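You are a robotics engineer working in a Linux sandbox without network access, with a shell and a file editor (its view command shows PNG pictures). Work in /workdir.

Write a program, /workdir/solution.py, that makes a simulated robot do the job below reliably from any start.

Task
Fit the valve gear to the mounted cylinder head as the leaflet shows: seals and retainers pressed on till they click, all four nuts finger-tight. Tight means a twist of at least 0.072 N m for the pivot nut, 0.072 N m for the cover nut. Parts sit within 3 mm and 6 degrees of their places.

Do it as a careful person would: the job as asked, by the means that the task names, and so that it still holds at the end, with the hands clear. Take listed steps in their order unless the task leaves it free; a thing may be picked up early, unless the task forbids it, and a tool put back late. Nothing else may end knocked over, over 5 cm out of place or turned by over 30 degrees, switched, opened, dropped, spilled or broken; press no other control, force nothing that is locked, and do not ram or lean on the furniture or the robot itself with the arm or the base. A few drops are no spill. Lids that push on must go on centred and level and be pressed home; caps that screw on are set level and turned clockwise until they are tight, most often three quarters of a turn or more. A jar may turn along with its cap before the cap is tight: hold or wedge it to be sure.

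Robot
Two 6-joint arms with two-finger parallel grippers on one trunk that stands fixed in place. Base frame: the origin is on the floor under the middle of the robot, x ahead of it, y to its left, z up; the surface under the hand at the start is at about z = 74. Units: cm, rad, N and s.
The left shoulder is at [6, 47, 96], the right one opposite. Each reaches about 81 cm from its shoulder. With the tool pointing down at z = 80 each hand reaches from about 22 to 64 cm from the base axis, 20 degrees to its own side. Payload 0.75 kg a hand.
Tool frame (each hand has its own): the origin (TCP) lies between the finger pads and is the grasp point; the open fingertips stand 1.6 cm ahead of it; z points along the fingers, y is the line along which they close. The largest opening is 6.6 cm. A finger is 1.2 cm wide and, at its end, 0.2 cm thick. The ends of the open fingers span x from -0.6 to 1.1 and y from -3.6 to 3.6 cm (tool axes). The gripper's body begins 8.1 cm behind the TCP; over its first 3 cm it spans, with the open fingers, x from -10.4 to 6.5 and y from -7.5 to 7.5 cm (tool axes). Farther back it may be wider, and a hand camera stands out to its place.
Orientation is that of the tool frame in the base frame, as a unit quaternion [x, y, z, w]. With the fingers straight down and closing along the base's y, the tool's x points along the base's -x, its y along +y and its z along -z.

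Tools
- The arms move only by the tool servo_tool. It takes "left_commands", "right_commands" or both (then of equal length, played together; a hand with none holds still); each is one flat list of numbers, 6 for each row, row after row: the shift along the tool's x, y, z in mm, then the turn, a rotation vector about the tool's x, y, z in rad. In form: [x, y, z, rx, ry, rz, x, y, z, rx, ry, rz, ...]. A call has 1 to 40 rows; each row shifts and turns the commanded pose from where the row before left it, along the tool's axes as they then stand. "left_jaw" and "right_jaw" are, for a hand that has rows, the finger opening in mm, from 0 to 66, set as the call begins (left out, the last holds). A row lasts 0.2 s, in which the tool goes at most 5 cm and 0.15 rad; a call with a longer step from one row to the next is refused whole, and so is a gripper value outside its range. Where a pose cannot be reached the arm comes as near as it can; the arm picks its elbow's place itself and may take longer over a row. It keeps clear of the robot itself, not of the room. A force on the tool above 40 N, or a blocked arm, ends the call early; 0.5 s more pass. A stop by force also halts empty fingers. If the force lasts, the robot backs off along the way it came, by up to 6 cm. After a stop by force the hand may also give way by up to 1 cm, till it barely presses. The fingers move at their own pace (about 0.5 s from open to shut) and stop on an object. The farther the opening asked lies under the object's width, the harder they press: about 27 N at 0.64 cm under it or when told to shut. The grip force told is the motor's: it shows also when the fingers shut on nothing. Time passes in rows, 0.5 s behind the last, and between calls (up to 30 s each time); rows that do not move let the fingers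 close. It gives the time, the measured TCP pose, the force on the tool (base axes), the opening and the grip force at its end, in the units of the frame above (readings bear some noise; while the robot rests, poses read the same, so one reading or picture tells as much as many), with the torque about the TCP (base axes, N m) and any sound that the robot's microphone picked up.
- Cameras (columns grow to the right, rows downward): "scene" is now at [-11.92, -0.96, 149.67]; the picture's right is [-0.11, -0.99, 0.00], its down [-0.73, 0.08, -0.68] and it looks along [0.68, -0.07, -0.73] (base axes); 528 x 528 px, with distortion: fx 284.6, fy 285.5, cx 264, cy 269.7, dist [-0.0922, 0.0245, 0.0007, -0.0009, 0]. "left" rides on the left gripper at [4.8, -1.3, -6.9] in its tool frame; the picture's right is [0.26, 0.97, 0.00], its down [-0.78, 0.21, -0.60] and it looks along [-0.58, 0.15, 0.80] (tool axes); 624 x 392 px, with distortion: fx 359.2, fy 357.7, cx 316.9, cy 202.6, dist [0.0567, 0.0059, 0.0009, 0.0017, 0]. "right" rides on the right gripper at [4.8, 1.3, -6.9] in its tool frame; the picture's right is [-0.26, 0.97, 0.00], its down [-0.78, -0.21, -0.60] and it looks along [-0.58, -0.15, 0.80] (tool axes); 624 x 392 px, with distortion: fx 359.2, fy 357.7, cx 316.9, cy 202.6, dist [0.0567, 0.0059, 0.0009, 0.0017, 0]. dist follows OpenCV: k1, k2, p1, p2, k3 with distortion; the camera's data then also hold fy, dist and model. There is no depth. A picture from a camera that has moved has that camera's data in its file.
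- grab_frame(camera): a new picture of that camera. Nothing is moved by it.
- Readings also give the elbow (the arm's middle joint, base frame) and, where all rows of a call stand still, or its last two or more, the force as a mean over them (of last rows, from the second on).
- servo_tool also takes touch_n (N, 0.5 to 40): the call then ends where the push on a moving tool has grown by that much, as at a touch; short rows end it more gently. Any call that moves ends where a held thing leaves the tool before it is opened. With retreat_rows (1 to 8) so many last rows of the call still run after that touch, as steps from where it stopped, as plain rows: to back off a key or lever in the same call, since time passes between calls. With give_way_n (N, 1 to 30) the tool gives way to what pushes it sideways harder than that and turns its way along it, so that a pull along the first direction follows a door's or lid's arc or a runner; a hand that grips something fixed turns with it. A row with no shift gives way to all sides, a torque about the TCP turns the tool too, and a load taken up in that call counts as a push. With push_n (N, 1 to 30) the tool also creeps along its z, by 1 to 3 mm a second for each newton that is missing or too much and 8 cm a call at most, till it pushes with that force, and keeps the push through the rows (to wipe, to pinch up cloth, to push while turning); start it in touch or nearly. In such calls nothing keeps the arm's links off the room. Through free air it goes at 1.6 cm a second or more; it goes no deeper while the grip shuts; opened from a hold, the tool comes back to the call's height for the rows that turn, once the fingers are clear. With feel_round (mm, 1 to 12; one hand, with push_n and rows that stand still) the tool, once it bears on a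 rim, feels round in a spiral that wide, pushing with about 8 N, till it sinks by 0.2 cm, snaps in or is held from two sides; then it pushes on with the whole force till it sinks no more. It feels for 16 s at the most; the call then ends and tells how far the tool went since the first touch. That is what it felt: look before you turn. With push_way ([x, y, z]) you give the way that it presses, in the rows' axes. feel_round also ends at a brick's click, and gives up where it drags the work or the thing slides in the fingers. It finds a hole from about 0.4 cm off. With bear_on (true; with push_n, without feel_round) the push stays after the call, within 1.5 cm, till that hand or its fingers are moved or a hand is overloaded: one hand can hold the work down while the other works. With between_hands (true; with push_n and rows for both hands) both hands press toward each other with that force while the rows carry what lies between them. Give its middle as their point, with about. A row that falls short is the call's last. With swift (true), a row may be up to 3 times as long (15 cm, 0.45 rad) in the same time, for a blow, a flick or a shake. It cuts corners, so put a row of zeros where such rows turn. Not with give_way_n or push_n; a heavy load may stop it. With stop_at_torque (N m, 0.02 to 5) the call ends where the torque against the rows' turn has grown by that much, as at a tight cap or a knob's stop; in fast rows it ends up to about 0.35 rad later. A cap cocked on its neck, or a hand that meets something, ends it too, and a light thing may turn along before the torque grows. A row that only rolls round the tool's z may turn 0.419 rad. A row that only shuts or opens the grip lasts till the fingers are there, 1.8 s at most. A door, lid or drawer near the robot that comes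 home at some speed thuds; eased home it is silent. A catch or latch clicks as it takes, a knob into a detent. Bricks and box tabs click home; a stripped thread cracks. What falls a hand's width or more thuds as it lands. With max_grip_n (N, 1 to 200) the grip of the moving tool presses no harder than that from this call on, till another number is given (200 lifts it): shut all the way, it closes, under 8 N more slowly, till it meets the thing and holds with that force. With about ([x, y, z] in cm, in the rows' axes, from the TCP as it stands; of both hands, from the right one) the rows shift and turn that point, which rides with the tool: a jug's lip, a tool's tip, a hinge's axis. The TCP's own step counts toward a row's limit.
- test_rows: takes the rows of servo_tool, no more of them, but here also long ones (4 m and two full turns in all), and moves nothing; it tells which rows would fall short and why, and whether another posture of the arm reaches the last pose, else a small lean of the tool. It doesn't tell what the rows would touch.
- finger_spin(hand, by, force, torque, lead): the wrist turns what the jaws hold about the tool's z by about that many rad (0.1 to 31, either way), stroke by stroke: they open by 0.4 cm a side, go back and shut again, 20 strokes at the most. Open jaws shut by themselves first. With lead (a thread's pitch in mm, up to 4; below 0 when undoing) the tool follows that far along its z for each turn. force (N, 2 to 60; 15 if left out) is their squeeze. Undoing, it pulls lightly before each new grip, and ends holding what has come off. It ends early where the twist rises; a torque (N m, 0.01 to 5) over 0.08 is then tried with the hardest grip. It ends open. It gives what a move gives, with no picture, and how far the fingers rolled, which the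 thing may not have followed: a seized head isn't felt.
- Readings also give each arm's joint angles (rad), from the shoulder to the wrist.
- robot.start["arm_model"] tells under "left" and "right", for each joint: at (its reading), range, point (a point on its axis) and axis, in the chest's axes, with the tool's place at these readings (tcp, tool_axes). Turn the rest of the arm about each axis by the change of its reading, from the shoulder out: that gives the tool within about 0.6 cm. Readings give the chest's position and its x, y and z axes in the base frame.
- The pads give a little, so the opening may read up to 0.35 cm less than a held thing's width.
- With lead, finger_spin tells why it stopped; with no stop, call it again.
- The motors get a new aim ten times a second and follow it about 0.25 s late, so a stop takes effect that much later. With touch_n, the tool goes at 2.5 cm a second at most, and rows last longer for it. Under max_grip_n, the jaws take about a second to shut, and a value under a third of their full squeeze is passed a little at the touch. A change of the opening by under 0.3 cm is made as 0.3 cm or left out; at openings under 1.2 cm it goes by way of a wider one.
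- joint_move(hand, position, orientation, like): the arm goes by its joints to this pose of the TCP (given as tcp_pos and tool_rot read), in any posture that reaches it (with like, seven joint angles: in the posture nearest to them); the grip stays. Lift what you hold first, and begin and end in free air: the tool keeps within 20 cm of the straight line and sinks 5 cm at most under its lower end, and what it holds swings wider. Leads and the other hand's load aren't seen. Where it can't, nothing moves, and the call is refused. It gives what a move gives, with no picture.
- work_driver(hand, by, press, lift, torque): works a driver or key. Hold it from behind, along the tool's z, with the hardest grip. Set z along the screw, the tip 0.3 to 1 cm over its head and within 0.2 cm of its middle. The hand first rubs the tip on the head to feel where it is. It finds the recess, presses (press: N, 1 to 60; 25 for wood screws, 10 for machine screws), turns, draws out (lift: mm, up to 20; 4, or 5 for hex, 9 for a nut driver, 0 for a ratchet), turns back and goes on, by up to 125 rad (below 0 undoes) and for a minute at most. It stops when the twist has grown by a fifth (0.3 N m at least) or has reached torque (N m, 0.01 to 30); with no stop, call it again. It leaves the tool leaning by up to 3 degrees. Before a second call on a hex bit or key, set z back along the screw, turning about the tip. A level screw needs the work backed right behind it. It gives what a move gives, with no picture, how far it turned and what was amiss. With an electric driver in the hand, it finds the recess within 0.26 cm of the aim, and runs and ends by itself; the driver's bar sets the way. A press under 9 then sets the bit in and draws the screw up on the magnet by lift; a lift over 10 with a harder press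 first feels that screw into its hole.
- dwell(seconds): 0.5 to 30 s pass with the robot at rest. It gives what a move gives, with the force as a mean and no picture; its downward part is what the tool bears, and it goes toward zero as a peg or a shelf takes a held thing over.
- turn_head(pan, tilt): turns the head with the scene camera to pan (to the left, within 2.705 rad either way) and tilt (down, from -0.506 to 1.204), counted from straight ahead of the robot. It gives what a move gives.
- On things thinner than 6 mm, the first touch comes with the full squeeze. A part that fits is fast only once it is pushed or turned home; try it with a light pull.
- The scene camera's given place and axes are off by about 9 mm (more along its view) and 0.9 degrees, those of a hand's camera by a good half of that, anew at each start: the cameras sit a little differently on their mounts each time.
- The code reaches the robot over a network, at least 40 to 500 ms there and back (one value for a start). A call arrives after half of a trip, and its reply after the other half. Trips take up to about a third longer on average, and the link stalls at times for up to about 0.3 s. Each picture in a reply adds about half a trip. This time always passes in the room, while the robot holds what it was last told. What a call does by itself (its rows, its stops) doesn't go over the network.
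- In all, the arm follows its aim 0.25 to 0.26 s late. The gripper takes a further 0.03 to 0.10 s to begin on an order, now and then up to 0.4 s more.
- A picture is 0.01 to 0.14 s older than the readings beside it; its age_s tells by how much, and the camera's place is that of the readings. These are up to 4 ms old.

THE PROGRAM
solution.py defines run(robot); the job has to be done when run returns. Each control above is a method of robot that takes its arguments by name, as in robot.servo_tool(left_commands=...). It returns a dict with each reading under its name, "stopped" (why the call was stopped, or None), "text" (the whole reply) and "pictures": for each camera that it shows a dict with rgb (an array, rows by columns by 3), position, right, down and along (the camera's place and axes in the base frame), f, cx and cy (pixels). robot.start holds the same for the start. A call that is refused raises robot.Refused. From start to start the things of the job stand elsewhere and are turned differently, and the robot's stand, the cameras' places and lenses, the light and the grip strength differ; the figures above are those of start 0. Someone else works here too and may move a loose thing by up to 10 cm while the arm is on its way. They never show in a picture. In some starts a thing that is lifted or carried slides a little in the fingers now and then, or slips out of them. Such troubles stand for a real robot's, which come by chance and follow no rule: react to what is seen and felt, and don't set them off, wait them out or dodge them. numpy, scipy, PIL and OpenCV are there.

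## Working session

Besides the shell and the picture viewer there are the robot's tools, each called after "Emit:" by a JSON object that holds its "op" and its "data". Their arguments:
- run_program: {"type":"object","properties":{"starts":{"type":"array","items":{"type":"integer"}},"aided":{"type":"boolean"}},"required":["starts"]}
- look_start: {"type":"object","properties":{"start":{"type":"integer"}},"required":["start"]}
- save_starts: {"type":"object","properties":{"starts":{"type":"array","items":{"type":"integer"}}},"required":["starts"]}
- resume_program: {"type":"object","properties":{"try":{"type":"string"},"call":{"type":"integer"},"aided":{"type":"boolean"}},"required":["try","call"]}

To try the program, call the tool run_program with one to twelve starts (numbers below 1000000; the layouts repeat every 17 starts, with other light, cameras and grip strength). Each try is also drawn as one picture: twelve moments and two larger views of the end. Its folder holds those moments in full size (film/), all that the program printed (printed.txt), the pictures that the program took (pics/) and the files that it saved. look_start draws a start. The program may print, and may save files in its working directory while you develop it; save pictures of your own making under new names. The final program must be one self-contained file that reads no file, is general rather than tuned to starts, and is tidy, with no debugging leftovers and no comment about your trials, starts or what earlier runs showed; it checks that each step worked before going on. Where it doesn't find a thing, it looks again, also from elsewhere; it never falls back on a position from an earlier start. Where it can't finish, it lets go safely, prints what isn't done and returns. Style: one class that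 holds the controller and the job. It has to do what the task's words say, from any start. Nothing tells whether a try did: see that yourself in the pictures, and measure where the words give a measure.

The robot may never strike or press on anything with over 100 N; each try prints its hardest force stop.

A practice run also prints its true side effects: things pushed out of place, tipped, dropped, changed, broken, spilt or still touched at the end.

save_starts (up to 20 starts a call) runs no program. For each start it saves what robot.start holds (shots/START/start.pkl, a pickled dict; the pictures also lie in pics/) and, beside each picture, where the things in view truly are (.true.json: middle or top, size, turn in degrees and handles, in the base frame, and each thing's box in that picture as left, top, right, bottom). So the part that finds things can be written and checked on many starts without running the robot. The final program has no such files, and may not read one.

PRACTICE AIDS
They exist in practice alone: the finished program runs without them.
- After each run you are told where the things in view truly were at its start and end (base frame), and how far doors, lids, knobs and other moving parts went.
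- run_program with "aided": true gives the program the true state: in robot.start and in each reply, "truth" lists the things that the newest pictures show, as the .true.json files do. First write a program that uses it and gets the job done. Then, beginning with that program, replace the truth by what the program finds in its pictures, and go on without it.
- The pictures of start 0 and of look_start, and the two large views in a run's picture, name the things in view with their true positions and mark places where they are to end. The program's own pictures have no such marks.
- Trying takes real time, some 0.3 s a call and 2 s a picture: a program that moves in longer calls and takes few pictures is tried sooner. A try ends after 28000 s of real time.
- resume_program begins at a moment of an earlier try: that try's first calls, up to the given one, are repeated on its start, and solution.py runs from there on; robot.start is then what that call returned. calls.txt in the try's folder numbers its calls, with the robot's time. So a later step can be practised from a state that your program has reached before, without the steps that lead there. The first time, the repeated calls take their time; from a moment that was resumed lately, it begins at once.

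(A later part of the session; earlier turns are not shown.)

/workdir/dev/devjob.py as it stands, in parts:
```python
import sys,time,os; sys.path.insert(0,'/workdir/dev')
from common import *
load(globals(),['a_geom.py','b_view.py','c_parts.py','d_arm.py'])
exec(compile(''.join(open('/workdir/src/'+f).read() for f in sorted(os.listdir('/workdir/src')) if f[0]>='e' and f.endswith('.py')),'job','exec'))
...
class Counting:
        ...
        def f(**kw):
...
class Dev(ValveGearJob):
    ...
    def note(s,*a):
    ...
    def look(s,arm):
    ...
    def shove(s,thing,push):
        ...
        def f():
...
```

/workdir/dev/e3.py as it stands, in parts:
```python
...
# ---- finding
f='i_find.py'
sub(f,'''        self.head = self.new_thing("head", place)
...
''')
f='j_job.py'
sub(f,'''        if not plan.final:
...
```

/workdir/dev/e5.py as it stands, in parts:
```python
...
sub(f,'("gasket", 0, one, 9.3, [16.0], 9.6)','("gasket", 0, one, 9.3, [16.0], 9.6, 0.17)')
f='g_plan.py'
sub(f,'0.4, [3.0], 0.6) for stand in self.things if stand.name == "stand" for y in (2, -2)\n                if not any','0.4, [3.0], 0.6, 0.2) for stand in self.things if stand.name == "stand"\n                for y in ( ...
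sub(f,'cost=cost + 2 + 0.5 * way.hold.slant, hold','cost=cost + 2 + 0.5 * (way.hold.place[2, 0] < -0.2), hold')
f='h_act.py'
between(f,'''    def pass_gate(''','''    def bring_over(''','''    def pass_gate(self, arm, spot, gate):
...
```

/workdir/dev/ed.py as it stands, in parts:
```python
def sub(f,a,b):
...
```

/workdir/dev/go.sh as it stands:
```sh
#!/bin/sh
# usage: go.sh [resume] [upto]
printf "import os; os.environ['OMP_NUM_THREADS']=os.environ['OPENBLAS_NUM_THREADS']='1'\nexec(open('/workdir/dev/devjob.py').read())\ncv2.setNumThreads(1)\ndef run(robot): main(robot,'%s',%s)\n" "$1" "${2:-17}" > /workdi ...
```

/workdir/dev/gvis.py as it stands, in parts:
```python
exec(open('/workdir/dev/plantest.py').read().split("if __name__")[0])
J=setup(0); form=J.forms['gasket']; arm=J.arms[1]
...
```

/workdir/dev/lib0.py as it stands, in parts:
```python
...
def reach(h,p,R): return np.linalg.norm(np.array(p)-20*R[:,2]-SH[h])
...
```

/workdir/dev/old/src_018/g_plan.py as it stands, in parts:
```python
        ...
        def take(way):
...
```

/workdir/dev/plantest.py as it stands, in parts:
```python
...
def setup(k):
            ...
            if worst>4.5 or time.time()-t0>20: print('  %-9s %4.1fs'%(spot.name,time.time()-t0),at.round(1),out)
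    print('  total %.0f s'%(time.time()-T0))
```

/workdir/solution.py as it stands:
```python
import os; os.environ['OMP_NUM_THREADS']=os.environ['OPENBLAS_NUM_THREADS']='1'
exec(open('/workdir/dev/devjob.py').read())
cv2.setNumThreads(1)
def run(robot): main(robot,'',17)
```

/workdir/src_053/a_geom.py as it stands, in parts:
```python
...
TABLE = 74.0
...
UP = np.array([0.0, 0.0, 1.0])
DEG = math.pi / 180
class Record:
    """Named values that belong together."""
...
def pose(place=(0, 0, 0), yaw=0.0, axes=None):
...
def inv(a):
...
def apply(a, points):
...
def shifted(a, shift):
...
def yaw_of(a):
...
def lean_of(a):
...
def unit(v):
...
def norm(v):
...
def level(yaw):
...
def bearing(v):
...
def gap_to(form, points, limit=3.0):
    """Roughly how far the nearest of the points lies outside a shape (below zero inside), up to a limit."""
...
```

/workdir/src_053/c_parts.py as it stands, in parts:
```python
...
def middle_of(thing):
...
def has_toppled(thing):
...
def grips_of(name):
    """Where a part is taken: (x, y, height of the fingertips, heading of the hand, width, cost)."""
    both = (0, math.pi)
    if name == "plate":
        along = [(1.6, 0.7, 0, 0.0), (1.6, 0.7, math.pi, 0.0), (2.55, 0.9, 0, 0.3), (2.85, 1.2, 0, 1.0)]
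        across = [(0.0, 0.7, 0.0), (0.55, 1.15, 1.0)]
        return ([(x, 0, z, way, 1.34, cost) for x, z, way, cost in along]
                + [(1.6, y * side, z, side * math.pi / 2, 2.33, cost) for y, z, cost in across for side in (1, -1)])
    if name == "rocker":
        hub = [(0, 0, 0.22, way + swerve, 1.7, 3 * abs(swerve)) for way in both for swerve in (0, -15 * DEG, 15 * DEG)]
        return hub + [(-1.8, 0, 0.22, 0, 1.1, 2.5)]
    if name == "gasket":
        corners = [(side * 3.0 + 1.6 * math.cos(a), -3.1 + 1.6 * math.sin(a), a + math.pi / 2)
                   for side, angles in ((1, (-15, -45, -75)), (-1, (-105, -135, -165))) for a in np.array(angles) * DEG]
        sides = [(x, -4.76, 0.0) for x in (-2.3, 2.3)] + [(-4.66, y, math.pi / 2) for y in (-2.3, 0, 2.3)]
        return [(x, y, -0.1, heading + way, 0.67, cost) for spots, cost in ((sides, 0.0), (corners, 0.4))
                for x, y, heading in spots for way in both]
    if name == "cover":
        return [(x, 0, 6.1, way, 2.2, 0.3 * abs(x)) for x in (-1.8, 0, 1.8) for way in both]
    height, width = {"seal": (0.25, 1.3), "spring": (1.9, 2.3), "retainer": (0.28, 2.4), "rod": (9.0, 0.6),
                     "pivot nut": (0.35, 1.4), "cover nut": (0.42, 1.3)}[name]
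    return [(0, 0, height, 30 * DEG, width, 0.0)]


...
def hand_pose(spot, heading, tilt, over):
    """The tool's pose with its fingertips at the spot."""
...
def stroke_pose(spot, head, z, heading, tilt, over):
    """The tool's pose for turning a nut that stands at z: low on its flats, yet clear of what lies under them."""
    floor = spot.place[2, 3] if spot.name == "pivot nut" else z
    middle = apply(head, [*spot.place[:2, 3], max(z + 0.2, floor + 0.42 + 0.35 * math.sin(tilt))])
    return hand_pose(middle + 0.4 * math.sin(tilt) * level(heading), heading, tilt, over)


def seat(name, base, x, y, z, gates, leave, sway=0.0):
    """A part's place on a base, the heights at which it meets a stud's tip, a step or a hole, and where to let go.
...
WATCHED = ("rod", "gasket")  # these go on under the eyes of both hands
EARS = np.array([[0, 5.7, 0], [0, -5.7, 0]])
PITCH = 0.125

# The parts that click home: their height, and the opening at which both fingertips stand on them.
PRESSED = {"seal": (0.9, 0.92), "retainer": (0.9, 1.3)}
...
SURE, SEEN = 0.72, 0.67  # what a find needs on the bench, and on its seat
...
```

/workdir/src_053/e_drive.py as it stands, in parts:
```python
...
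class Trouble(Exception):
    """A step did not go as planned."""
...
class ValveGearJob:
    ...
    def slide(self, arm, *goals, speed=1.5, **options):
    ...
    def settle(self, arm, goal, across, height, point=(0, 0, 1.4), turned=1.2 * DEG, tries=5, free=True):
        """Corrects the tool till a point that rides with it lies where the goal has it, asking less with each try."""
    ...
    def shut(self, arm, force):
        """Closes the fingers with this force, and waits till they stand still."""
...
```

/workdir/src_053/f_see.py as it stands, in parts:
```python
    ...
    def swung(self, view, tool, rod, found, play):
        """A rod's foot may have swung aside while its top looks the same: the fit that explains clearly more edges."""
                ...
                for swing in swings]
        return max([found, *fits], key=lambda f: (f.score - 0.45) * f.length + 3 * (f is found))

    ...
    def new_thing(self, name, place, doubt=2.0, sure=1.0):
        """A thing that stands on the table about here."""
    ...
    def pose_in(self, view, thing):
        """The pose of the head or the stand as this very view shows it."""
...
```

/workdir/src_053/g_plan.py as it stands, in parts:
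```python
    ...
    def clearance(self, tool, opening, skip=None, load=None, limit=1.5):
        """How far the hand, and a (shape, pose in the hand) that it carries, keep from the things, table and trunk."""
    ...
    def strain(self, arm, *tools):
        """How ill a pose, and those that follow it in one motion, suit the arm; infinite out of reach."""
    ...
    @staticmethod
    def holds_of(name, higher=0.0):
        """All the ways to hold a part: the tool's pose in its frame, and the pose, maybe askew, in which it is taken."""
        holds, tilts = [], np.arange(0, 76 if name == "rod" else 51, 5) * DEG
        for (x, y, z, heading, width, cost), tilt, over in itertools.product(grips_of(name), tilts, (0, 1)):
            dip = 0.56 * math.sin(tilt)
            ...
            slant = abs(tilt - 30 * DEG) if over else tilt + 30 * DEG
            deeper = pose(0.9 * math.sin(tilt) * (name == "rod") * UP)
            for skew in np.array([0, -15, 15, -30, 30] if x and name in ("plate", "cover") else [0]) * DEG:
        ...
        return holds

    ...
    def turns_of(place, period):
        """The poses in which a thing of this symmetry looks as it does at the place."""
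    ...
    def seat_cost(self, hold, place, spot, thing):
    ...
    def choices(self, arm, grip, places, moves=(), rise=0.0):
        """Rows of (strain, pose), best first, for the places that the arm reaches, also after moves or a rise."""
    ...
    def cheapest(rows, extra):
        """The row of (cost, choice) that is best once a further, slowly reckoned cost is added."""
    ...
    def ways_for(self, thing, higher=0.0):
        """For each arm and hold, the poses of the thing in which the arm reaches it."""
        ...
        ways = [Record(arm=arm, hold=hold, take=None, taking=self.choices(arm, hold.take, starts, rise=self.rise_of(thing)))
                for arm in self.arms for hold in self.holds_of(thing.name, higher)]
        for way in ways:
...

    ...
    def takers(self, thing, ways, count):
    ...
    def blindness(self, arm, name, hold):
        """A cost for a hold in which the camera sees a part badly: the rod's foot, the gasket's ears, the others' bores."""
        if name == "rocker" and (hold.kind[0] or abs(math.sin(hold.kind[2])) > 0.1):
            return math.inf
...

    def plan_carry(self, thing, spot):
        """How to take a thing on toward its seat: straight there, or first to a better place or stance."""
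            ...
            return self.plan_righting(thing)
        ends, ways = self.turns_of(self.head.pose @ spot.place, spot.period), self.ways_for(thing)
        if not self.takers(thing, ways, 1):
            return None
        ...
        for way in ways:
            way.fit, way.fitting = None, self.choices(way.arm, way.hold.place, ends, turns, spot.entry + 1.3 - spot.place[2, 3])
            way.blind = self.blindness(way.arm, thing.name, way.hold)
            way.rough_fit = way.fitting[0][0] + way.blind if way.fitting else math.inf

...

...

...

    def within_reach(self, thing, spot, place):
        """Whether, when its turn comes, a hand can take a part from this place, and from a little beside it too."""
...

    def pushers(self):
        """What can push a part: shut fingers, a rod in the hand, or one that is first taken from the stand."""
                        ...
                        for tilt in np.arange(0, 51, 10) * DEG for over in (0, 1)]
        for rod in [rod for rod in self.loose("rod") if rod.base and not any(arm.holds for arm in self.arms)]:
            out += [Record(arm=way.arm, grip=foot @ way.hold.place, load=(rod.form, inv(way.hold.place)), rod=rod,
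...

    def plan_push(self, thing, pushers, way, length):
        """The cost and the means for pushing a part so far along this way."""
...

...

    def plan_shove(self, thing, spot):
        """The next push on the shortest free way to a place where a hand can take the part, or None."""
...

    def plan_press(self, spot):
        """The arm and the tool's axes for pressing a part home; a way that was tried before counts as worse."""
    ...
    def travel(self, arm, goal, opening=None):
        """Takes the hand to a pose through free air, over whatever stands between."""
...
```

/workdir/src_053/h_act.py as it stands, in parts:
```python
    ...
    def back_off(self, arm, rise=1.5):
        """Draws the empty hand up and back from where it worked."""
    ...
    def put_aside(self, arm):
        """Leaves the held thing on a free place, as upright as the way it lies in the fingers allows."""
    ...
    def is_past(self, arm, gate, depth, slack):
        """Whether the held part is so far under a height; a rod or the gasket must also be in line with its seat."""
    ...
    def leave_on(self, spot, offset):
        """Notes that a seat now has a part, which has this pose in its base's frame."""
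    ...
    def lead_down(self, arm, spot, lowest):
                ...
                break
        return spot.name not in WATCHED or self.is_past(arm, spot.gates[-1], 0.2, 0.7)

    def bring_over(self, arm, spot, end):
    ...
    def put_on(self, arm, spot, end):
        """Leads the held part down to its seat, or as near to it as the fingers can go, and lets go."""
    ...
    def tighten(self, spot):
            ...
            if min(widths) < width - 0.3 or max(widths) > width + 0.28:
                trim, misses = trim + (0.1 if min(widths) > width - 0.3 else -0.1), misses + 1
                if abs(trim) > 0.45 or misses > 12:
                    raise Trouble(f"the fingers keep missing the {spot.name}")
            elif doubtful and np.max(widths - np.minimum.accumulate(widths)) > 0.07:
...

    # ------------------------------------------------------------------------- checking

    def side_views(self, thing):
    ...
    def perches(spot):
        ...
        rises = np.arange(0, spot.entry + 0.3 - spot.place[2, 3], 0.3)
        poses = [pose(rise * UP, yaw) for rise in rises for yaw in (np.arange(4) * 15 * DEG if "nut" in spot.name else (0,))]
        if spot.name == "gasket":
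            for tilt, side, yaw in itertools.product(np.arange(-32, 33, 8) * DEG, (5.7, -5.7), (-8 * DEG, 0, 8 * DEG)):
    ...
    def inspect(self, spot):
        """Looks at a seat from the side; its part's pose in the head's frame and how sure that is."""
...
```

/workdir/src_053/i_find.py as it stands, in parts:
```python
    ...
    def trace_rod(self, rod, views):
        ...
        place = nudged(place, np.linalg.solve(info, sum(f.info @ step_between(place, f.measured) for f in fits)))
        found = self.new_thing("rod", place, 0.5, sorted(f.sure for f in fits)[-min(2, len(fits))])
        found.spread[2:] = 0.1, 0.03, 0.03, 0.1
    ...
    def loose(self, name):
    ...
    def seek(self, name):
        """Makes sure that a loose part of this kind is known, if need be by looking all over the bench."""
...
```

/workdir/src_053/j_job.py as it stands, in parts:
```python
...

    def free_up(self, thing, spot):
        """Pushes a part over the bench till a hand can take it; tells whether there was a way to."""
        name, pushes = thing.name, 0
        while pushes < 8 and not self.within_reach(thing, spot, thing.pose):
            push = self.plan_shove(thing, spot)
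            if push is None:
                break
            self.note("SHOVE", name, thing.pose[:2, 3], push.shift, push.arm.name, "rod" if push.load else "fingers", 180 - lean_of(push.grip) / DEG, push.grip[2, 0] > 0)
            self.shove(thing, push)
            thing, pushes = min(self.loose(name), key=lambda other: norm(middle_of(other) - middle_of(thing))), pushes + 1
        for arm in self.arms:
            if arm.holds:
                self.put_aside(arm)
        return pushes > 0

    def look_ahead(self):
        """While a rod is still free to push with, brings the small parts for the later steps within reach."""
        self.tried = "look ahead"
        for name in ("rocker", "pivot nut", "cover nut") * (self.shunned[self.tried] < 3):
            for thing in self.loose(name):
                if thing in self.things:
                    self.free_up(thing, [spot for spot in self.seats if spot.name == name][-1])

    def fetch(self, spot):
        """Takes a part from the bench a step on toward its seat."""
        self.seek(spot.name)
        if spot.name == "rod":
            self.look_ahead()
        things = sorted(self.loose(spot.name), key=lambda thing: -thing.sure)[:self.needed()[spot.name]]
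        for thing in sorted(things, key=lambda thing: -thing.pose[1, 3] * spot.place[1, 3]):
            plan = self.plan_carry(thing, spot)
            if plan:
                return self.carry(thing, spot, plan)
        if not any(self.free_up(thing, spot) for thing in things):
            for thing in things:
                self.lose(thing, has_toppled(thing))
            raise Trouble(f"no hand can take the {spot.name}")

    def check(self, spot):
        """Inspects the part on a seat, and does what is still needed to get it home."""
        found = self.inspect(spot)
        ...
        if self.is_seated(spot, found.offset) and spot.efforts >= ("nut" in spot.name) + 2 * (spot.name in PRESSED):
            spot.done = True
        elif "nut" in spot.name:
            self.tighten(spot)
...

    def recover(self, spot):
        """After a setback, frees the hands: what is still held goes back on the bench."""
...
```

```bash
cd /workdir; cat dev/ed.py; cat > /tmp/e2.py <<'E'
import sys; sys.path.insert(0,'/workdir/dev')
from ed import *
# strokes
sub('c_parts.py','''floor = spot.place[2, 3] if spot.name == "pivot nut" else z''','''floor = spot.place[2, 3] + 0.1 if spot.name == "pivot nut" else z''')
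sub('c_parts.py','middle + 0.4 * math.sin(tilt) * level(heading)','middle + 0.56 * math.sin(tilt) * level(heading)')
sub('h_act.py','''                trim, misses = trim + (0.1 if min(widths) > width - 0.3 else -0.1), misses + 1
                if abs(trim) > 0.45 or misses > 12:
''','''                trim, misses = np.clip(trim + (0.1 if min(widths) > width - 0.3 else -0.1), -0.4, 0.3), misses + 1
                if misses > 12:
''')
# rocker grips
sub('c_parts.py','''        hub = [(0, 0, 0.22, way + swerve, 1.7, 3 * abs(swerve)) for way in both for swerve in (0, -15 * DEG, 15 * DEG)]
        return hub + [(-1.8, 0, 0.22, 0, 1.1, 2.5)]
''','''        return [(0, 0, 0.22, way + swerve, 1.7, 3 * abs(swerve)) for way in both for swerve in (0, -15 * DEG, 15 * DEG)]
''')
sub('g_plan.py','''name == "rocker" and (hold.kind[0] or abs(math.sin(hold.kind[2])) > 0.1):''','''name == "rocker" and abs(math.sin(hold.kind[2])) > 0.1:''')
# lying rods
sub('g_plan.py','''    def holds_of(name, higher=0.0):''','''    def holds_of(thing, higher=0.0):''')
sub('g_plan.py','''        holds, tilts = [], np.arange(0, 76 if name == "rod" else 51, 5) * DEG
''','''        name, holds = thing.name, []
        tilts = np.arange(0, 76 if name == "rod" else 51, 5) * DEG
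''')
sub('g_plan.py','''(name == "rod") * UP)''','''(name == "rod" and not has_toppled(thing)) * UP)''')
sub('g_plan.py','self.holds_of(thing.name, higher)','self.holds_of(thing, higher)')
sub('i_find.py','''        found = self.new_thing("rod", place, 0.5, sorted''','''        place = shifted(place, max(TABLE - apply(place, rod.form.corners)[:, 2].min(), 0) * UP)
        found = self.new_thing("rod", place, 0.5, sorted''')
sub('f_see.py','''(f.score - 0.45) * f.length + 3 * (f is found))''','''(f.score + 0.08 * (f is found) - 0.45) * min(f.length, 60))''')
sub('h_act.py','''        return spot.name not in WATCHED or self.is_past(arm, spot.gates[-1], 0.2, 0.7)
''','''        depth = 0.2 if limp or arm.holds.checked else min(spot.gates[-1] - lowest - 0.3, 1.2)
        return spot.name not in WATCHED or self.is_past(arm, spot.gates[-1], depth, 0.7)
''')
# shoves
s=open('/workdir/src/g_plan.py').read()
a=s.index('    def within_reach('); b=s.index('    def pushers(')
s=s[:a]+'''    def later_cost(self, thing, spot, place):
        """The cost of taking a part, when its turn comes, from this place or from a little beside it."""
        things, earlier, worst = self.things, self.seats[:self.seats.index(spot)], 0.0
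        gone = {other.name for other in earlier} - {spot.name}
        self.things = [other for other in things if other is not thing and (other.seat or other.name not in gone)]
        self.things += [self.new_thing(other.name, self.head.pose @ other.place) for other in earlier if not other.part]
        for way in (level(bearing((self.head.pose - place)[:2, 3])), level(0)):
            plan = worst < math.inf and self.plan_carry(self.new_thing(thing.name, shifted(place, 0.5 * way)), spot)
            worst = max(worst, plan.cost if plan else math.inf)
        self.things = things
        return worst

    def seatings(self, arm, grip, spot, turns=()):
        """Rows of (strain, pose), best first, in which an arm can bring a part to its seat with this grip."""
        ends = self.turns_of(self.head.pose @ spot.place, spot.period)
        return self.choices(arm, grip, ends, turns, spot.entry + 1.3 - spot.place[2, 3])

'''+s[b:]
a=s.index('        for rod in [rod for rod in self.loose("rod") if rod.base'); b=s.index('    def plan_push(')
s=s[:a]+'''        spot = next(spot for spot in self.seats if spot.name == "rod")
        for rod in [rod for rod in self.loose("rod") if rod.base and not any(arm.holds for arm in self.arms)]:
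            for cost, way in self.takers(rod, self.ways_for(rod, 0.7), 44):
                cost += 0.5 * self.blindness(way.arm, "rod", way.hold) + 2 * (not self.seatings(way.arm, way.hold.place, spot))
                out.append(Record(arm=way.arm, grip=foot @ way.hold.place, load=(rod.form, inv(way.hold.place)), rod=rod,
                                  cost=cost + 2, hold=way.hold, start=way.take[1]))
        return out

'''+s[b:]
a=s.index('    def plan_shove('); b=s.index('    def plan_press(')
s=s[:a]+'''    def plan_shove(self, thing, spot, present):
        """The next push on a short free way to a place where taking the part costs less than at present, or None."""
        others = np.vstack([apply(other.pose, self.clouds[other.name]) for other in self.things if other is not thing])
        pushers, front = self.pushers(), self.head.pose[0, 3] - 23 + thing.form.radius

        def gap(shift):
            return gap_to(thing.form, apply(inv(shifted(thing.pose, shift)), others), 0.6)

        def is_free(shift):
            return gap(shift) > gap(0 * UP) - 0.1 and middle_of(thing)[0] + shift[0] > front

        ways = [level(yaw_of(self.head.pose) + k * math.pi / 8) for k in range(16)]
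        rows = [(self.plan_push(thing, pushers, way, 1.5)[0], way) for way in ways if is_free(1.5 * way)]
        best = (present + 1, None)
        for distance in np.arange(1.5, 16, 1.5):
            rows = sorted([row for row in rows if is_free(distance * row[1])], key=lambda row: row[0])
            for effort, way in rows:
                if effort + distance + 2 < best[0]:
                    cost = distance + self.later_cost(thing, spot, shifted(thing.pose, distance * way))
                    if effort + cost < best[0]:
                        effort, push = self.plan_push(thing, pushers, way, min(distance, 3.5))
                        self.note("  shove option", distance, round(bearing(way) / DEG), effort, cost - distance)
                        best = min(best, (effort + cost, push), key=lambda row: row[0])
        return best[1]

    def plan_straighten(self, spot):
        """The arm, and the tool's pose in the head's frame, for closing the fingers on a seated rocker's valve arm."""
        rows = []
        for arm, heading, tilt, over in itertools.product(self.arms, np.arange(-30, 31, 15), np.arange(0, 51, 5) * DEG, (0, 1)):
            grip = spot.place @ hand_pose([-2.4, 0, 0.2 + 0.56 * math.sin(tilt)], heading * DEG, tilt, over)
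            tool = self.head.pose @ grip
            rows.append((self.strain(arm, tool, shifted(tool, 2.5 * UP)) + tilt + 3 * abs(heading) * DEG, (arm, grip)))

        def crowding(choice):
            room = min(self.clearance(self.head.pose @ choice[1], opening, spot.part, limit=0.3) for opening in (0.9, 2.4))
            return 6 * (0.3 - room) if room > 0.1 else math.inf

        _, choice = self.cheapest(sorted(rows, key=lambda row: row[0]), crowding)
        if choice is None:
            raise Trouble("no hand can straighten the rocker")
        return choice

'''+s[b:]
open('/workdir/src/g_plan.py','w').write(s)
sub('g_plan.py','''        ends, ways = self.turns_of(self.head.pose @ spot.place, spot.period), self.ways_for(thing)
''','''        ways = self.ways_for(thing)
''')
sub('g_plan.py','''self.choices(way.arm, way.hold.place, ends, turns, spot.entry + 1.3 - spot.place[2, 3])
            way.blind''','''self.seatings(way.arm, way.hold.place, spot, turns)
            way.blind''')
sub('h_act.py','''    # ------------------------------------------------------------------------- checking
''','''    def straighten(self, spot):
        """Turns a rocker back into line by closing the fingers gently on its valve arm."""
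        arm, grip = self.plan_straighten(spot)
        self.travel(arm, shifted(self.head.pose @ grip, 2.5 * UP), 2.4)
        tool = self.pose_in(self.look(arm), self.head) @ grip
        self.slide(arm, shifted(tool, 0.4 * UP), speed=0.5, free=False)
        self.settle(arm, tool, 0.06, 0.12, free=False)
        self.shut(arm, 10)
        self.grip(arm, 2.2)
        self.slide(arm, shifted(tool, 2.5 * UP), speed=0.6, free=False)
        self.back_off(arm, 1)

    # ------------------------------------------------------------------------- checking
''')
sub('h_act.py','''        poses = [pose(rise * UP, yaw) for rise in rises for yaw in (np.arange(4) * 15 * DEG if "nut" in spot.name else (0,))]
''','''        yaws = (0, 15, 30, 45) if "nut" in spot.name else (-14, -7, 0, 7, 14) if spot.name == "rocker" else (0,)
        poses = [pose(rise * UP, yaw * DEG) for rise in rises for yaw in yaws]
''')
s=open('/workdir/src/j_job.py').read()
a=s.index('    def free_up('); b=s.index('        things = sorted(self.loose(spot.name)')
s=s[:a]+'''    def free_up(self, thing, spot):
        """Pushes a part over the bench till a hand can take it well; tells whether it was pushed."""
        name, pushes = thing.name, 0
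        while pushes < 8:
            cost = self.later_cost(thing, spot, thing.pose)
            push = cost > AWKWARD and self.plan_shove(thing, spot, cost)
            if push:
                self.note("SHOVE", name, cost, thing.pose[:2, 3], push.shift, push.arm.name, "rod" if push.load else "fingers", 180 - lean_of(push.grip) / DEG, push.grip[2, 0] > 0)
                self.shove(thing, push)
                thing, pushes = min(self.loose(name), key=lambda other: norm(middle_of(other) - middle_of(thing))), pushes + 1
            elif cost == math.inf and self.loaded():
                self.put_aside(self.loaded())
            else:
                break
        return pushes > 0

    def loaded(self):
        """The arm that holds something, or None."""
        return next((arm for arm in self.arms if arm.holds), None)

    def look_ahead(self):
        """While a rod is still free to push with, brings the small parts for the later steps within reach."""
        self.tried, pushed = "look ahead", False
        for name in ("rocker", "pivot nut", "cover nut") * (self.shunned[self.tried] < 4):
            for thing in self.loose(name):
                if thing in self.things:
                    pushed |= self.free_up(thing, [spot for spot in self.seats if spot.name == name][-1])
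        self.shunned["look ahead"] += pushed

    def pass_on(self, arm, spot):
        """Takes the rod that a hand has pushed with to its seat, if that is due and within reach, or else back."""
        self.look(arm)
        rod, hold = arm.holds.thing, Record(place=inv(arm.holds.place), width=arm.holds.hold.width)
        rows = self.seatings(arm, hold.place, spot) if rod.name == spot.name else []
        _, end = self.cheapest(rows, lambda at: self.seat_cost(hold, at, spot, rod))
        self.note("PASS ON", rod.name, _)
        if end is None:
            self.put_aside(arm)
        else:
            self.put_on(arm, spot, end)

    def fetch(self, spot):
        """Takes a part from the bench a step on toward its seat."""
        if not self.loaded():
            self.seek(spot.name)
            if spot.name == "rod":
                self.look_ahead()
        if self.loaded():
            return self.pass_on(self.loaded(), spot)
'''+s[b:]
open('/workdir/src/j_job.py','w').write(s)
sub('j_job.py','''            spot.done = True
        elif "nut" in spot.name:''','''            spot.done = spot.name != "pivot nut" or self.check_rocker(spot)
        elif "nut" in spot.name:''')
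sub('j_job.py','''    def recover(self, spot):''','''    def check_rocker(self, nut):
        """Whether the rocker under a tight pivot nut is in line; if not, it is straightened and the nut is due again."""
        spot = next(spot for spot in self.seats if spot.name == "rocker" and spot.place[1, 3] == nut.place[1, 3])
        found = self.inspect(spot)
        if found.sure < SEEN or abs(yaw_of(found.offset)) < 4 * DEG or self.shunned["straighten"] > 2:
            return True
        self.leave_on(spot, pose(spot.place[:3, 3]))
        self.shunned["straighten"], nut.efforts = self.shunned["straighten"] + 1, 0
        self.straighten(spot)
        return False

    def recover(self, spot):''')
sub('c_parts.py','''PITCH = 0.125
''','''PITCH = 0.125
AWKWARD = 7.5  # a part that costs more to take is first pushed to a better place
''')
E
python3 /tmp/e2.py; grep -n "within_reach\|holds_of" src/*.py dev/devjob.py dev/shovetest.py dev/plantest.py; grep -n "class Record" -A8 src/a_geom.py; grep -n "Record *=" src/*.py; cat dev/plantest.py | head -40
```

```text
def sub(f,a,b):
    s=open('/workdir/src/'+f).read(); assert s.count(a)==1,(f,s.count(a),a); open('/workdir/src/'+f,'w').write(s.replace(a,b))
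def between(f,a,b,new):
    """replace from the start of a up to (not including) b"""
    s=open('/workdir/src/'+f).read(); assert s.count(a)==1,(f,s.count(a),a); i=s.index(a); j=s.index(b,i+1) if b else len(s); open('/workdir/src/'+f,'w').write(s[:i]+new+s[j:])
src/g_plan.py:51:    def holds_of(thing, higher=0.0):
src/g_plan.py:166:                for arm in self.arms for hold in self.holds_of(thing, higher)]
dev/shovetest.py:9:                if J.within_reach(thing,spot,thing.pose): break
16:class Record:
17-    """Named values that belong together."""
18-
19-    def __init__(self, **values):
20-        vars(self).update(values)
21-
22-
23-# ------------------------------------------------------------------------------- poses
24-
exec(open('/workdir/dev/devjob.py').read())
def truth_of(k):
    T={}
    for f in glob.glob(f'/workdir/shots/{k}/pics/*.true.json'):
        d=json.load(open(f)); T.update({str(t['centre']):t for t in (d if isinstance(d,list) else d.get('things',d))})
    for r in glob.glob('/workdir/runs/01[46]_start*'):
        if int(r.split('start')[1])%17==k:
            for f in sorted(glob.glob(r+'/v*.pkl'))[:8 if '014' in r else 99]: T.update({str(t['centre']):t for t in Loader(open(f,'rb')).load()['truth']})
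    out=[]
    for t in T.values():
        if not any(o['name']==t['name'] and norm(np.subtract(o['centre'],t['centre']))<1 for o in out): out.append(t)
    return out
def setup(k):
    J=ValveGearJob(Record(start=pickle.load(open(f'/workdir/shots/{k}/start.pkl','rb')))); J.note=lambda *a:None
    R=truth_of(k); T=[from_truth(t) for t in R if t['name'] in NAME]; rods=[p[:3,3] for n,p in T if n=='rod']; c=np.mean(rods,0); c[2]=74
    if len(rods)==1: c[1]=round((c[1]-22-2)/5)*5+24
    J.head=J.new_thing('head',pose(c+[9.5,-22,0])); J.things=[J.head,J.new_thing('stand',pose(c)),J.new_thing('sticks',J.head.pose@pose([3.1,-20.5,0]))]+[J.new_thing(n,p) for n,p in T]
    view=view_of(J.robot.start['pictures']['scene'],False); f=fit(view,head_form(),J.head.pose,[1.5,1.5,1,.02,.02,.02],reach=8); view.pose=J.head.pose@inv(f.pose)@view.pose
    b=J.spot_in_scene(view,"leaflet",[J.head.pose@pose([x,y,0],yaw*DEG) for x in(22,30) for y in(-12,0,12) for yaw in range(-20,21,4)],[2,2,.3,.01,.01,.1],24)
    J.things.append(J.new_thing('leaflet',b.pose))
    for t in J.things:
        if t.name=='rod': t.base=J.things[1]; t.offset=inv(t.base.pose)@t.pose
    J.seats=assembly(J.head)
    for a in J.arms: a.view=view_of(J.robot.start['pictures'][a.name])
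    return J
if __name__=='__main__':
  for k in map(int,sys.argv[1:]):
    J=setup(k); print('== layout',k,J.head.pose[:2,3],len(J.things)-4,'parts'); T0=time.time()
    for step in [J.seats]:
        for spot in step:
            c=[t for t in J.things if t.name==spot.name and t.seat is None]
            if not c: t=J.new_thing(spot.name,J.head.pose@spot.place); t.seat=spot; J.things.append(t); continue
            thing=max(c,key=lambda t:t.pose[1,3]*np.sign(spot.place[1,3])); out=''; t0=time.time(); at=thing.pose[:2,3]-J.head.pose[:2,3]; worst=0
            for leg in range(3):
                p=J.plan_carry(thing,spot)
                if p is None: out+=' NONE yaw %d'%np.degrees(yaw_of(thing.pose)); worst=99; break
                over=(p.hold.place[2,0]>0); tl=np.pi-lean_of(p.hold.place); hd=lambda P:round(np.degrees(bearing((P@p.hold.place)[:3,0]*(1 if over else -1)))); worst=max(worst,p.cost-2.5*(not p.final))
                out+=' [%s t%d %s c%.1f at%s h%d>%d'%(p.arm.name[0],round(tl/DEG),'AB'[int(over)]+' skew'*(p.hold.span>p.hold.width),p.cost,apply(p.hold.place,[0,0,1.6])[:2].round(1),hd(p.start),hd(p.end))
                if p.final: out+=' drop %.1f]'%(J.depth_for(p.end,p.hold.place,p.hold.width,spot,thing)[0]-spot.place[2,3]); break
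                out+=' STAGE]'; thing.pose=p.end; thing.base=None
```

```bash
cd /workdir; python3 - <<'E'
import sys; sys.path.insert(0,'/workdir/dev')
from ed import *
sub('j_job.py','''        if found.sure < SEEN or abs(yaw_of(found.offset)) < 4 * DEG or self.shunned["straighten"] > 2:
            return True
''','''        if found.sure < SEEN or abs(yaw_of(found.offset)) < 4 * DEG:
            return True
        if self.shunned["straighten"] > 2:
            print("a rocker stays out of line")
            return True
''')
E
cat > dev/shovetest.py <<'E'
import os; os.environ['OMP_NUM_THREADS']='1'
exec(open('/workdir/dev/plantest.py').read().split("if __name__")[0])
for k in map(int,sys.argv[1:]):
    J=setup(k); print('== layout',k,J.head.pose[:2,3]); T0=time.time()
    for name in dict.fromkeys(s.name for s in J.seats):
        spot=[s for s in J.seats if s.name==name][-1]
        if name in('rod','gasket'): continue
        for thing in J.loose(name):
            for leg in range(7):
                c=J.later_cost(thing,spot,thing.pose)
                if c<=(AWKWARD if name in('rocker','pivot nut','cover nut') else 1e9):
                    if leg or c>5: print('   ok',name,(thing.pose-J.head.pose)[:2,3].round(1),round(c,1))
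                    break
                t0=time.time(); opts=[]; J.note=lambda *a:opts.append('%.1f/%d/%.1f/%.1f'%a[1:]); all_=J.things
                gone=[s.name for s in J.seats[:min(J.seats.index(spot),7)] if s.name!=name]; J.things=[t for t in all_ if t.name not in gone]
                p=J.plan_shove(thing,spot,c); J.things=all_
                print('  ',name,(thing.pose-J.head.pose)[:2,3].round(1),'c%.1f %.0fs'%(c,time.time()-t0),opts[:8],p and (p.arm.name,'rod' if p.load else 'fingers',round(180-lean_of(p.grip)/DEG),'AB'[int(p.grip[2,0]>0)],p.shift[:2].round(1)),flush=True)
                if p is None: break
                thing.pose=shifted(thing.pose,p.shift-(.65 if p.load else 1)*unit(p.shift))
    print('  total %.0f s'%(time.time()-T0),flush=True)
E
(timeout 560 python3 dev/shovetest.py 8 1 4 5 7 > dev/o1.txt 2>&1 &  timeout 560 python3 dev/shovetest.py 15 13 14 > dev/o2.txt 2>&1; wait); cat dev/o1.txt dev/o2.txt
```

```text
== layout 8 [50.  2.]
   ok plate [ -6.4 -25. ] 6.4
   rocker [ 9.  -3.1] cinf 21s ['3.0/-67/5.2/6.0', '4.5/-67/9.0/1.9', '6.0/-67/9.0/1.9', '7.5/-67/9.0/1.8'] ('left', 'rod', 40, 'A', array([ 1.4, -3.4]))
   ok rocker [10.1 -5.9] 6.0
  total 63 s
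== layout 1 [50. 22.]
   rocker [11.1 -1.1] cinf 57s ['1.5/112/2.6/7.1', '1.5/90/2.8/6.2'] ('left', 'rod', 15, 'A', array([0. , 2.2]))
   ok rocker [11.1  0.4] 6.2
   ok rocker [-7.  -9.7] 5.8
  total 116 s
== layout 4 [50.  7.]
   retainer [11.4 -2.2] cinf 47s ['6.0/-90/3.4/6.1', '6.0/68/3.3/4.2', '6.0/90/3.8/3.0', '7.5/-90/3.4/2.1'] ('left', 'rod', 40, 'A', array([0. , 4.1]))
   retainer [11.4  1.3] cinf 58s ['1.5/90/3.0/9.4', '3.0/45/2.9/4.1', '3.0/90/3.0/2.8', '3.0/68/2.9/2.7'] ('left', 'rod', 30, 'A', array([1.4, 3.4]))
   ok retainer [12.5  4.1] 2.7
  total 140 s
== layout 15 [50. 22.]
   cover nut [10.  -7.8] cinf 59s ['7.5/-67/2.8/3.2'] ('left', 'rod', 20, 'A', array([ 1.6, -3.8]))
   cover nut [ 11.3 -11. ] cinf 42s ['4.5/-113/2.8/2.3', '4.5/-135/2.9/2.2'] ('left', 'rod', 25, 'A', array([-2.9, -2.9]))
   cover nut [  8.9 -13.5] cinf 37s ['1.5/-113/2.8/2.2', '1.5/-67/2.9/2.2'] ('left', 'rod', 25, 'A', array([ 0.8, -2. ]))
   ok cover nut [  9.4 -14.9] 2.2
  total 185 s
== layout 13 [50.  7.]
  total 35 s
== layout 14 [ 50. -18.]
   seal [12.2 15. ] cinf 43s ['1.5/112/3.8/6.5', '1.5/158/4.2/5.5', '4.5/158/4.2/2.2'] ('right', 'rod', 40, 'A', array([-3.8,  1.6]))
   ok seal [ 9.  16.3] 4.0
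   rocker [-0.8 -8.6] cinf 67s ['7.5/180/1.6/1.2'] ('right', 'fingers', 30, 'B', array([-4.5,  0. ]))
   rocker [-4.3 -8.6] cinf 67s ['3.0/180/1.6/3.3'] ('right', 'fingers', 30, 'B', array([-4.,  0.]))
   ok rocker [-7.3 -8.6] 3.3
   pivot nut [7.9 3.9] cinf 37s ['12.0/-90/2.6/1.5'] ('right', 'rod', 15, 'A', array([-0. , -4.1]))
   pivot nut [7.9 0.4] cinf 41s ['9.0/-90/2.6/1.4'] ('right', 'rod', 10, 'A', array([-0. , -4.1]))
```

```bash
cd /workdir; pkill -f shovetest; sh dev/go.sh; cat dev/lg.sh
```

```text
#!/bin/sh
# usage: lg.sh run  -> condensed log
grep -v '^\S* \S*   v[0-9]\|rolled\|down mm\|stroke \|press [0-9]\|CHECKPOINT [0-9]\|shove option' /workdir/runs/$1/log.txt | cut -c1-${2:-190}
```

Emit:
{"op": "run_program", "data": {"starts": [137,144,138,143], "aided": true}}

```text
start 137: the program ran to its end; ended at 2736 s after 1257 calls; force stops 0; side effects: none; picture: runs/054_start137/film.png
truly, at the start (base frame, cm): valve spring middle [51.9, 42.9, 75.5], turned -59.0 degrees; push rod middle [40.5, 46.0, 79.8], turned -90.0 degrees; valve spring middle [56.6, 32.1, 75.5], turned -82.0 degrees; push rod middle [40.5, 42.0, 79.8], turned -90.0 degrees; rocker arm middle [43.0, 12.2, 74.5], turned 61.0 degrees; guide plate middle [41.6, -10.5, 74.8], turned 54.0 degrees; cork gasket middle [53.8, 4.4, 74.6], turned -90.0 degrees; rocker cover middle [58.9, 55.0, 77.5], turned 114.0 degrees; stem seal middle [38.3, 30.4, 74.4], turned -51.0 degrees; stem seal middle [43.6, 51.2, 74.4], turned -107.0 degrees; spring retainer middle [37.4, 23.0, 74.4], turned -61.0 degrees; spring retainer middle [33.8, 0.2, 74.4], turned -149.0 degrees; pivot nut middle [53.1, 36.5, 74.6], turned -144.0 degrees; pivot nut middle [31.6,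 50.8, 74.6], turned -122.0 degrees; orange banded socket middle [31.3, -30.5, 75.5], turned -90.0 degrees; pink banded socket middle [36.7, -33.3, 75.5], turned -90.0 degrees
truly, at the end (base frame, cm): rocker cover middle [50.2, 22.0, 87.1], turned -90.0 degrees; cover nut middle [50.1, 16.3, 89.6], turned -149.0 degrees; black banded socket middle [31.3, -41.7, 75.5], turned -90.0 degrees; green banded socket middle [31.3, -36.1, 75.5], turned -90.0 degrees; white banded socket middle [36.7, -44.5, 75.5], turned -90.0 degrees; yellow banded socket middle [36.7, -38.9, 75.5], turned -90.0 degrees; orange banded socket middle [31.3, -30.5, 75.5], turned -90.0 degrees; pink banded socket middle [36.7, -33.3, 75.5], turned -90.0 degrees; call-out tray middle [54.5, -42.0, 75.4], turned -90.0 degrees; bronze bush middle [38.5, 65.0, 74.6], turned -90.0 degrees; thrust washer middle [45.5, 65.0, 74.9], turned -90.0 degrees
the retainer is no longer where it was; trying again
the gasket lies otherwise than it seemed from afar; trying again
the fingers missed the gasket; trying again
the gasket lies otherwise than it seemed from afar; trying again
the fingers missed the gasket; trying again
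the gasket lies otherwise than it seemed from afar; trying again
the valve gear is fitted

start 144: the program ran to its end; ended at 3358 s after 1516 calls; force stops 0; side effects: none; picture: runs/054_start144/film.png
truly, at the start (base frame, cm): valve spring middle [36.9, -6.8, 75.5], turned 85.0 degrees; push rod middle [40.5, 26.0, 79.8], turned -90.0 degrees; rocker arm middle [59.0, -1.1, 74.5], turned -19.0 degrees; valve spring middle [30.6, 8.4, 75.5], turned 4.0 degrees; push rod middle [40.5, 22.0, 79.8], turned -90.0 degrees; rocker arm middle [31.3, -12.9, 74.5], turned -125.0 degrees; guide plate middle [42.6, -22.6, 74.8], turned 68.0 degrees; cork gasket middle [53.7, -14.7, 74.6], turned -97.0 degrees; rocker cover middle [52.7, 30.1, 77.5], turned 173.0 degrees; stem seal middle [33.0, 18.5, 74.4], turned -19.0 degrees; stem seal middle [41.8, -9.8, 74.4], turned 124.0 degrees; spring retainer middle [49.9, 13.0, 74.4], turned -84.0 degrees; spring retainer middle [34.1, 3.4, 74.4], turned 57.0 degrees; pivot nut middle [38.7, 11.3, 74.6], turned -110.0 degrees; pivot nut middle [26.9, -23.1, 74.6], turned -158.0 degrees; cover nut middle [39.9, 0.6, 74.5], turned 15.0 degrees
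truly, at the end (base frame, cm): cork gasket middle [50.1, 1.9, 83.5], turned -90.0 degrees; rocker cover middle [50.0, 2.0, 87.1], turned -90.0 degrees; cover nut middle [50.1, -3.7, 89.6], turned 137.0 degrees; cover nut middle [50.1, 7.7, 89.6], turned 171.0 degrees; orange banded socket middle [31.3, -50.5, 75.5], turned -90.0 degrees; green banded socket middle [31.3, -56.1, 75.5], turned -90.0 degrees; pink banded socket middle [36.7, -53.3, 75.5], turned -90.0 degrees; bronze bush middle [38.5, 45.0, 74.6], turned -90.0 degrees; steel plate middle [37.5, 55.0, 74.9], turned -90.0 degrees; yellow banded socket middle [36.7, -58.9, 75.5], turned -90.0 degrees; black banded socket middle [31.3, -61.7, 75.5], turned -90.0 degrees; thrust washer middle [45.5, 45.0, 74.9], turned -90.0 degrees; white banded socket middle [36.7, -64.5, 75.5], turned -90.0 degrees; steel plate middle [37.5, 68.5, 74.9], turned -90.0 degrees; clutch hub middle [53.5, 53.8, 76.1], turned -90.0 degrees; call-out tray middle [54.5, -62.0, 75.4], turned -90.0 degrees
the rocker has left the fingers; trying again
the cover nut has left the fingers; trying again
the valve gear is fitted

start 138: the program ran to its end; ended at 3387 s after 1493 calls; force stops 3, the hardest at 59 N; side effects: none; picture: runs/054_start138/film.png
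truly, at the start (base frame, cm): valve spring middle [42.4, 9.1, 75.5], turned -89.0 degrees; push rod middle [45.5, 26.0, 79.8], turned -90.0 degrees; rocker arm middle [37.8, 4.5, 74.5], turned -4.0 degrees; valve spring middle [41.9, -7.3, 75.5], turned 105.0 degrees; push rod middle [45.5, 22.0, 79.8], turned -90.0 degrees; rocker arm middle [51.4, -30.7, 74.5], turned -79.0 degrees; guide plate middle [41.8, -31.5, 74.8], turned 102.0 degrees; cork gasket middle [57.5, -20.3, 74.8], turned -90.0 degrees; rocker cover middle [55.2, 30.9, 77.5], turned 113.0 degrees; stem seal middle [44.3, 14.4, 74.4], turned -127.0 degrees; stem seal middle [45.9, -23.6, 74.4], turned -63.0 degrees; spring retainer middle [45.8, -17.8, 74.4], turned 3.0 degrees; spring retainer middle [50.0, 16.3, 74.4], turned -53.0 degrees; pivot nut middle [34.1, 22.8, 74.6], turned -113.0 degrees; pivot nut middle [55.4, 14.8, 74.6], turned -173.0 degrees; cover nut middle [48.1, -5.7, 74.5], turned 26.0 degrees
truly, at the end (base frame, cm): cork gasket middle [55.2, 2.0, 83.5], turned -90.0 degrees; rocker cover middle [55.1, 2.0, 87.1], turned -90.0 degrees; cover nut middle [55.1, -3.7, 89.6], turned 48.0 degrees; cover nut middle [55.1, 7.7, 89.6], turned 133.0 degrees; orange banded socket middle [36.3, -50.5, 75.5], turned -90.0 degrees; green banded socket middle [36.3, -56.1, 75.5], turned -90.0 degrees; bronze bush middle [43.5, 45.0, 74.6], turned -90.0 degrees; pink banded socket middle [41.7, -53.3, 75.5], turned -90.0 degrees; steel plate middle [42.5, 55.0, 74.9], turned -90.0 degrees; black banded socket middle [36.3, -61.7, 75.5], turned -90.0 degrees; yellow banded socket middle [41.7, -58.9, 75.5], turned -90.0 degrees; thrust washer middle [50.5, 45.0, 74.9], turned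 -90.0 degrees; white banded socket middle [41.7, -64.5, 75.5], turned -90.0 degrees; steel plate middle [42.5, 68.5, 74.9], turned -90.0 degrees
the arm was stopped on its way; trying again
the valve gear is fitted

start 143: the program ran to its end; ended at 2915 s after 1375 calls; force stops 0; side effects: none; picture: runs/054_start143/film.png
truly, at the start (base frame, cm): valve spring middle [31.2, 12.3, 75.5], turned -40.0 degrees; push rod middle [40.5, 16.0, 79.8], turned -90.0 degrees; rocker arm middle [37.3, 0.6, 74.5], turned 121.0 degrees; valve spring middle [33.1, 24.3, 75.5], turned 173.0 degrees; push rod middle [40.5, 12.0, 79.8], turned -90.0 degrees; rocker arm middle [37.3, -42.1, 74.5], turned 113.0 degrees; guide plate middle [36.8, -20.9, 74.8], turned 93.0 degrees; cork gasket middle [53.0, -29.3, 74.9], turned -86.0 degrees; rocker cover middle [56.1, 16.6, 77.5], turned 155.0 degrees; stem seal middle [51.6, 2.3, 74.4], turned -61.0 degrees; spring retainer middle [41.0, -28.0, 74.4], turned -61.0 degrees; spring retainer middle [62.8, -29.6, 74.4], turned -79.0 degrees; cover nut middle [48.0, -41.1, 74.5], turned 1.0 degrees; cover nut middle [60.0, -19.2, 74.5], turned -100.0 degrees; bronze bush middle [38.5, 35.0, 74.6], turned -90.0 degrees
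truly, at the end (base frame, cm): rocker cover middle [50.0, -8.0, 87.1], turned -90.0 degrees; steel plate middle [37.5, 45.0, 74.9], turned -90.0 degrees; bronze bush middle [38.5, 35.0, 74.6], turned -90.0 degrees; orange banded socket middle [31.3, -60.5, 75.5], turned -90.0 degrees; steel plate middle [37.5, 58.5, 74.9], turned -90.0 degrees; pink banded socket middle [36.7, -63.3, 75.5], turned -90.0 degrees; thrust washer middle [45.5, 35.0, 74.9], turned -90.0 degrees; green banded socket middle [31.3, -66.1, 75.5], turned -90.0 degrees; yellow banded socket middle [36.7, -68.9, 75.5], turned -90.0 degrees; clutch hub middle [53.5, 43.8, 76.1], turned -90.0 degrees; black banded socket middle [31.3, -71.7, 75.5], turned -90.0 degrees; clutch basket middle [53.5, 58.5, 75.7], turned -90.0 degrees
the arm was stopped on its way; trying again
the valve gear is fitted
```

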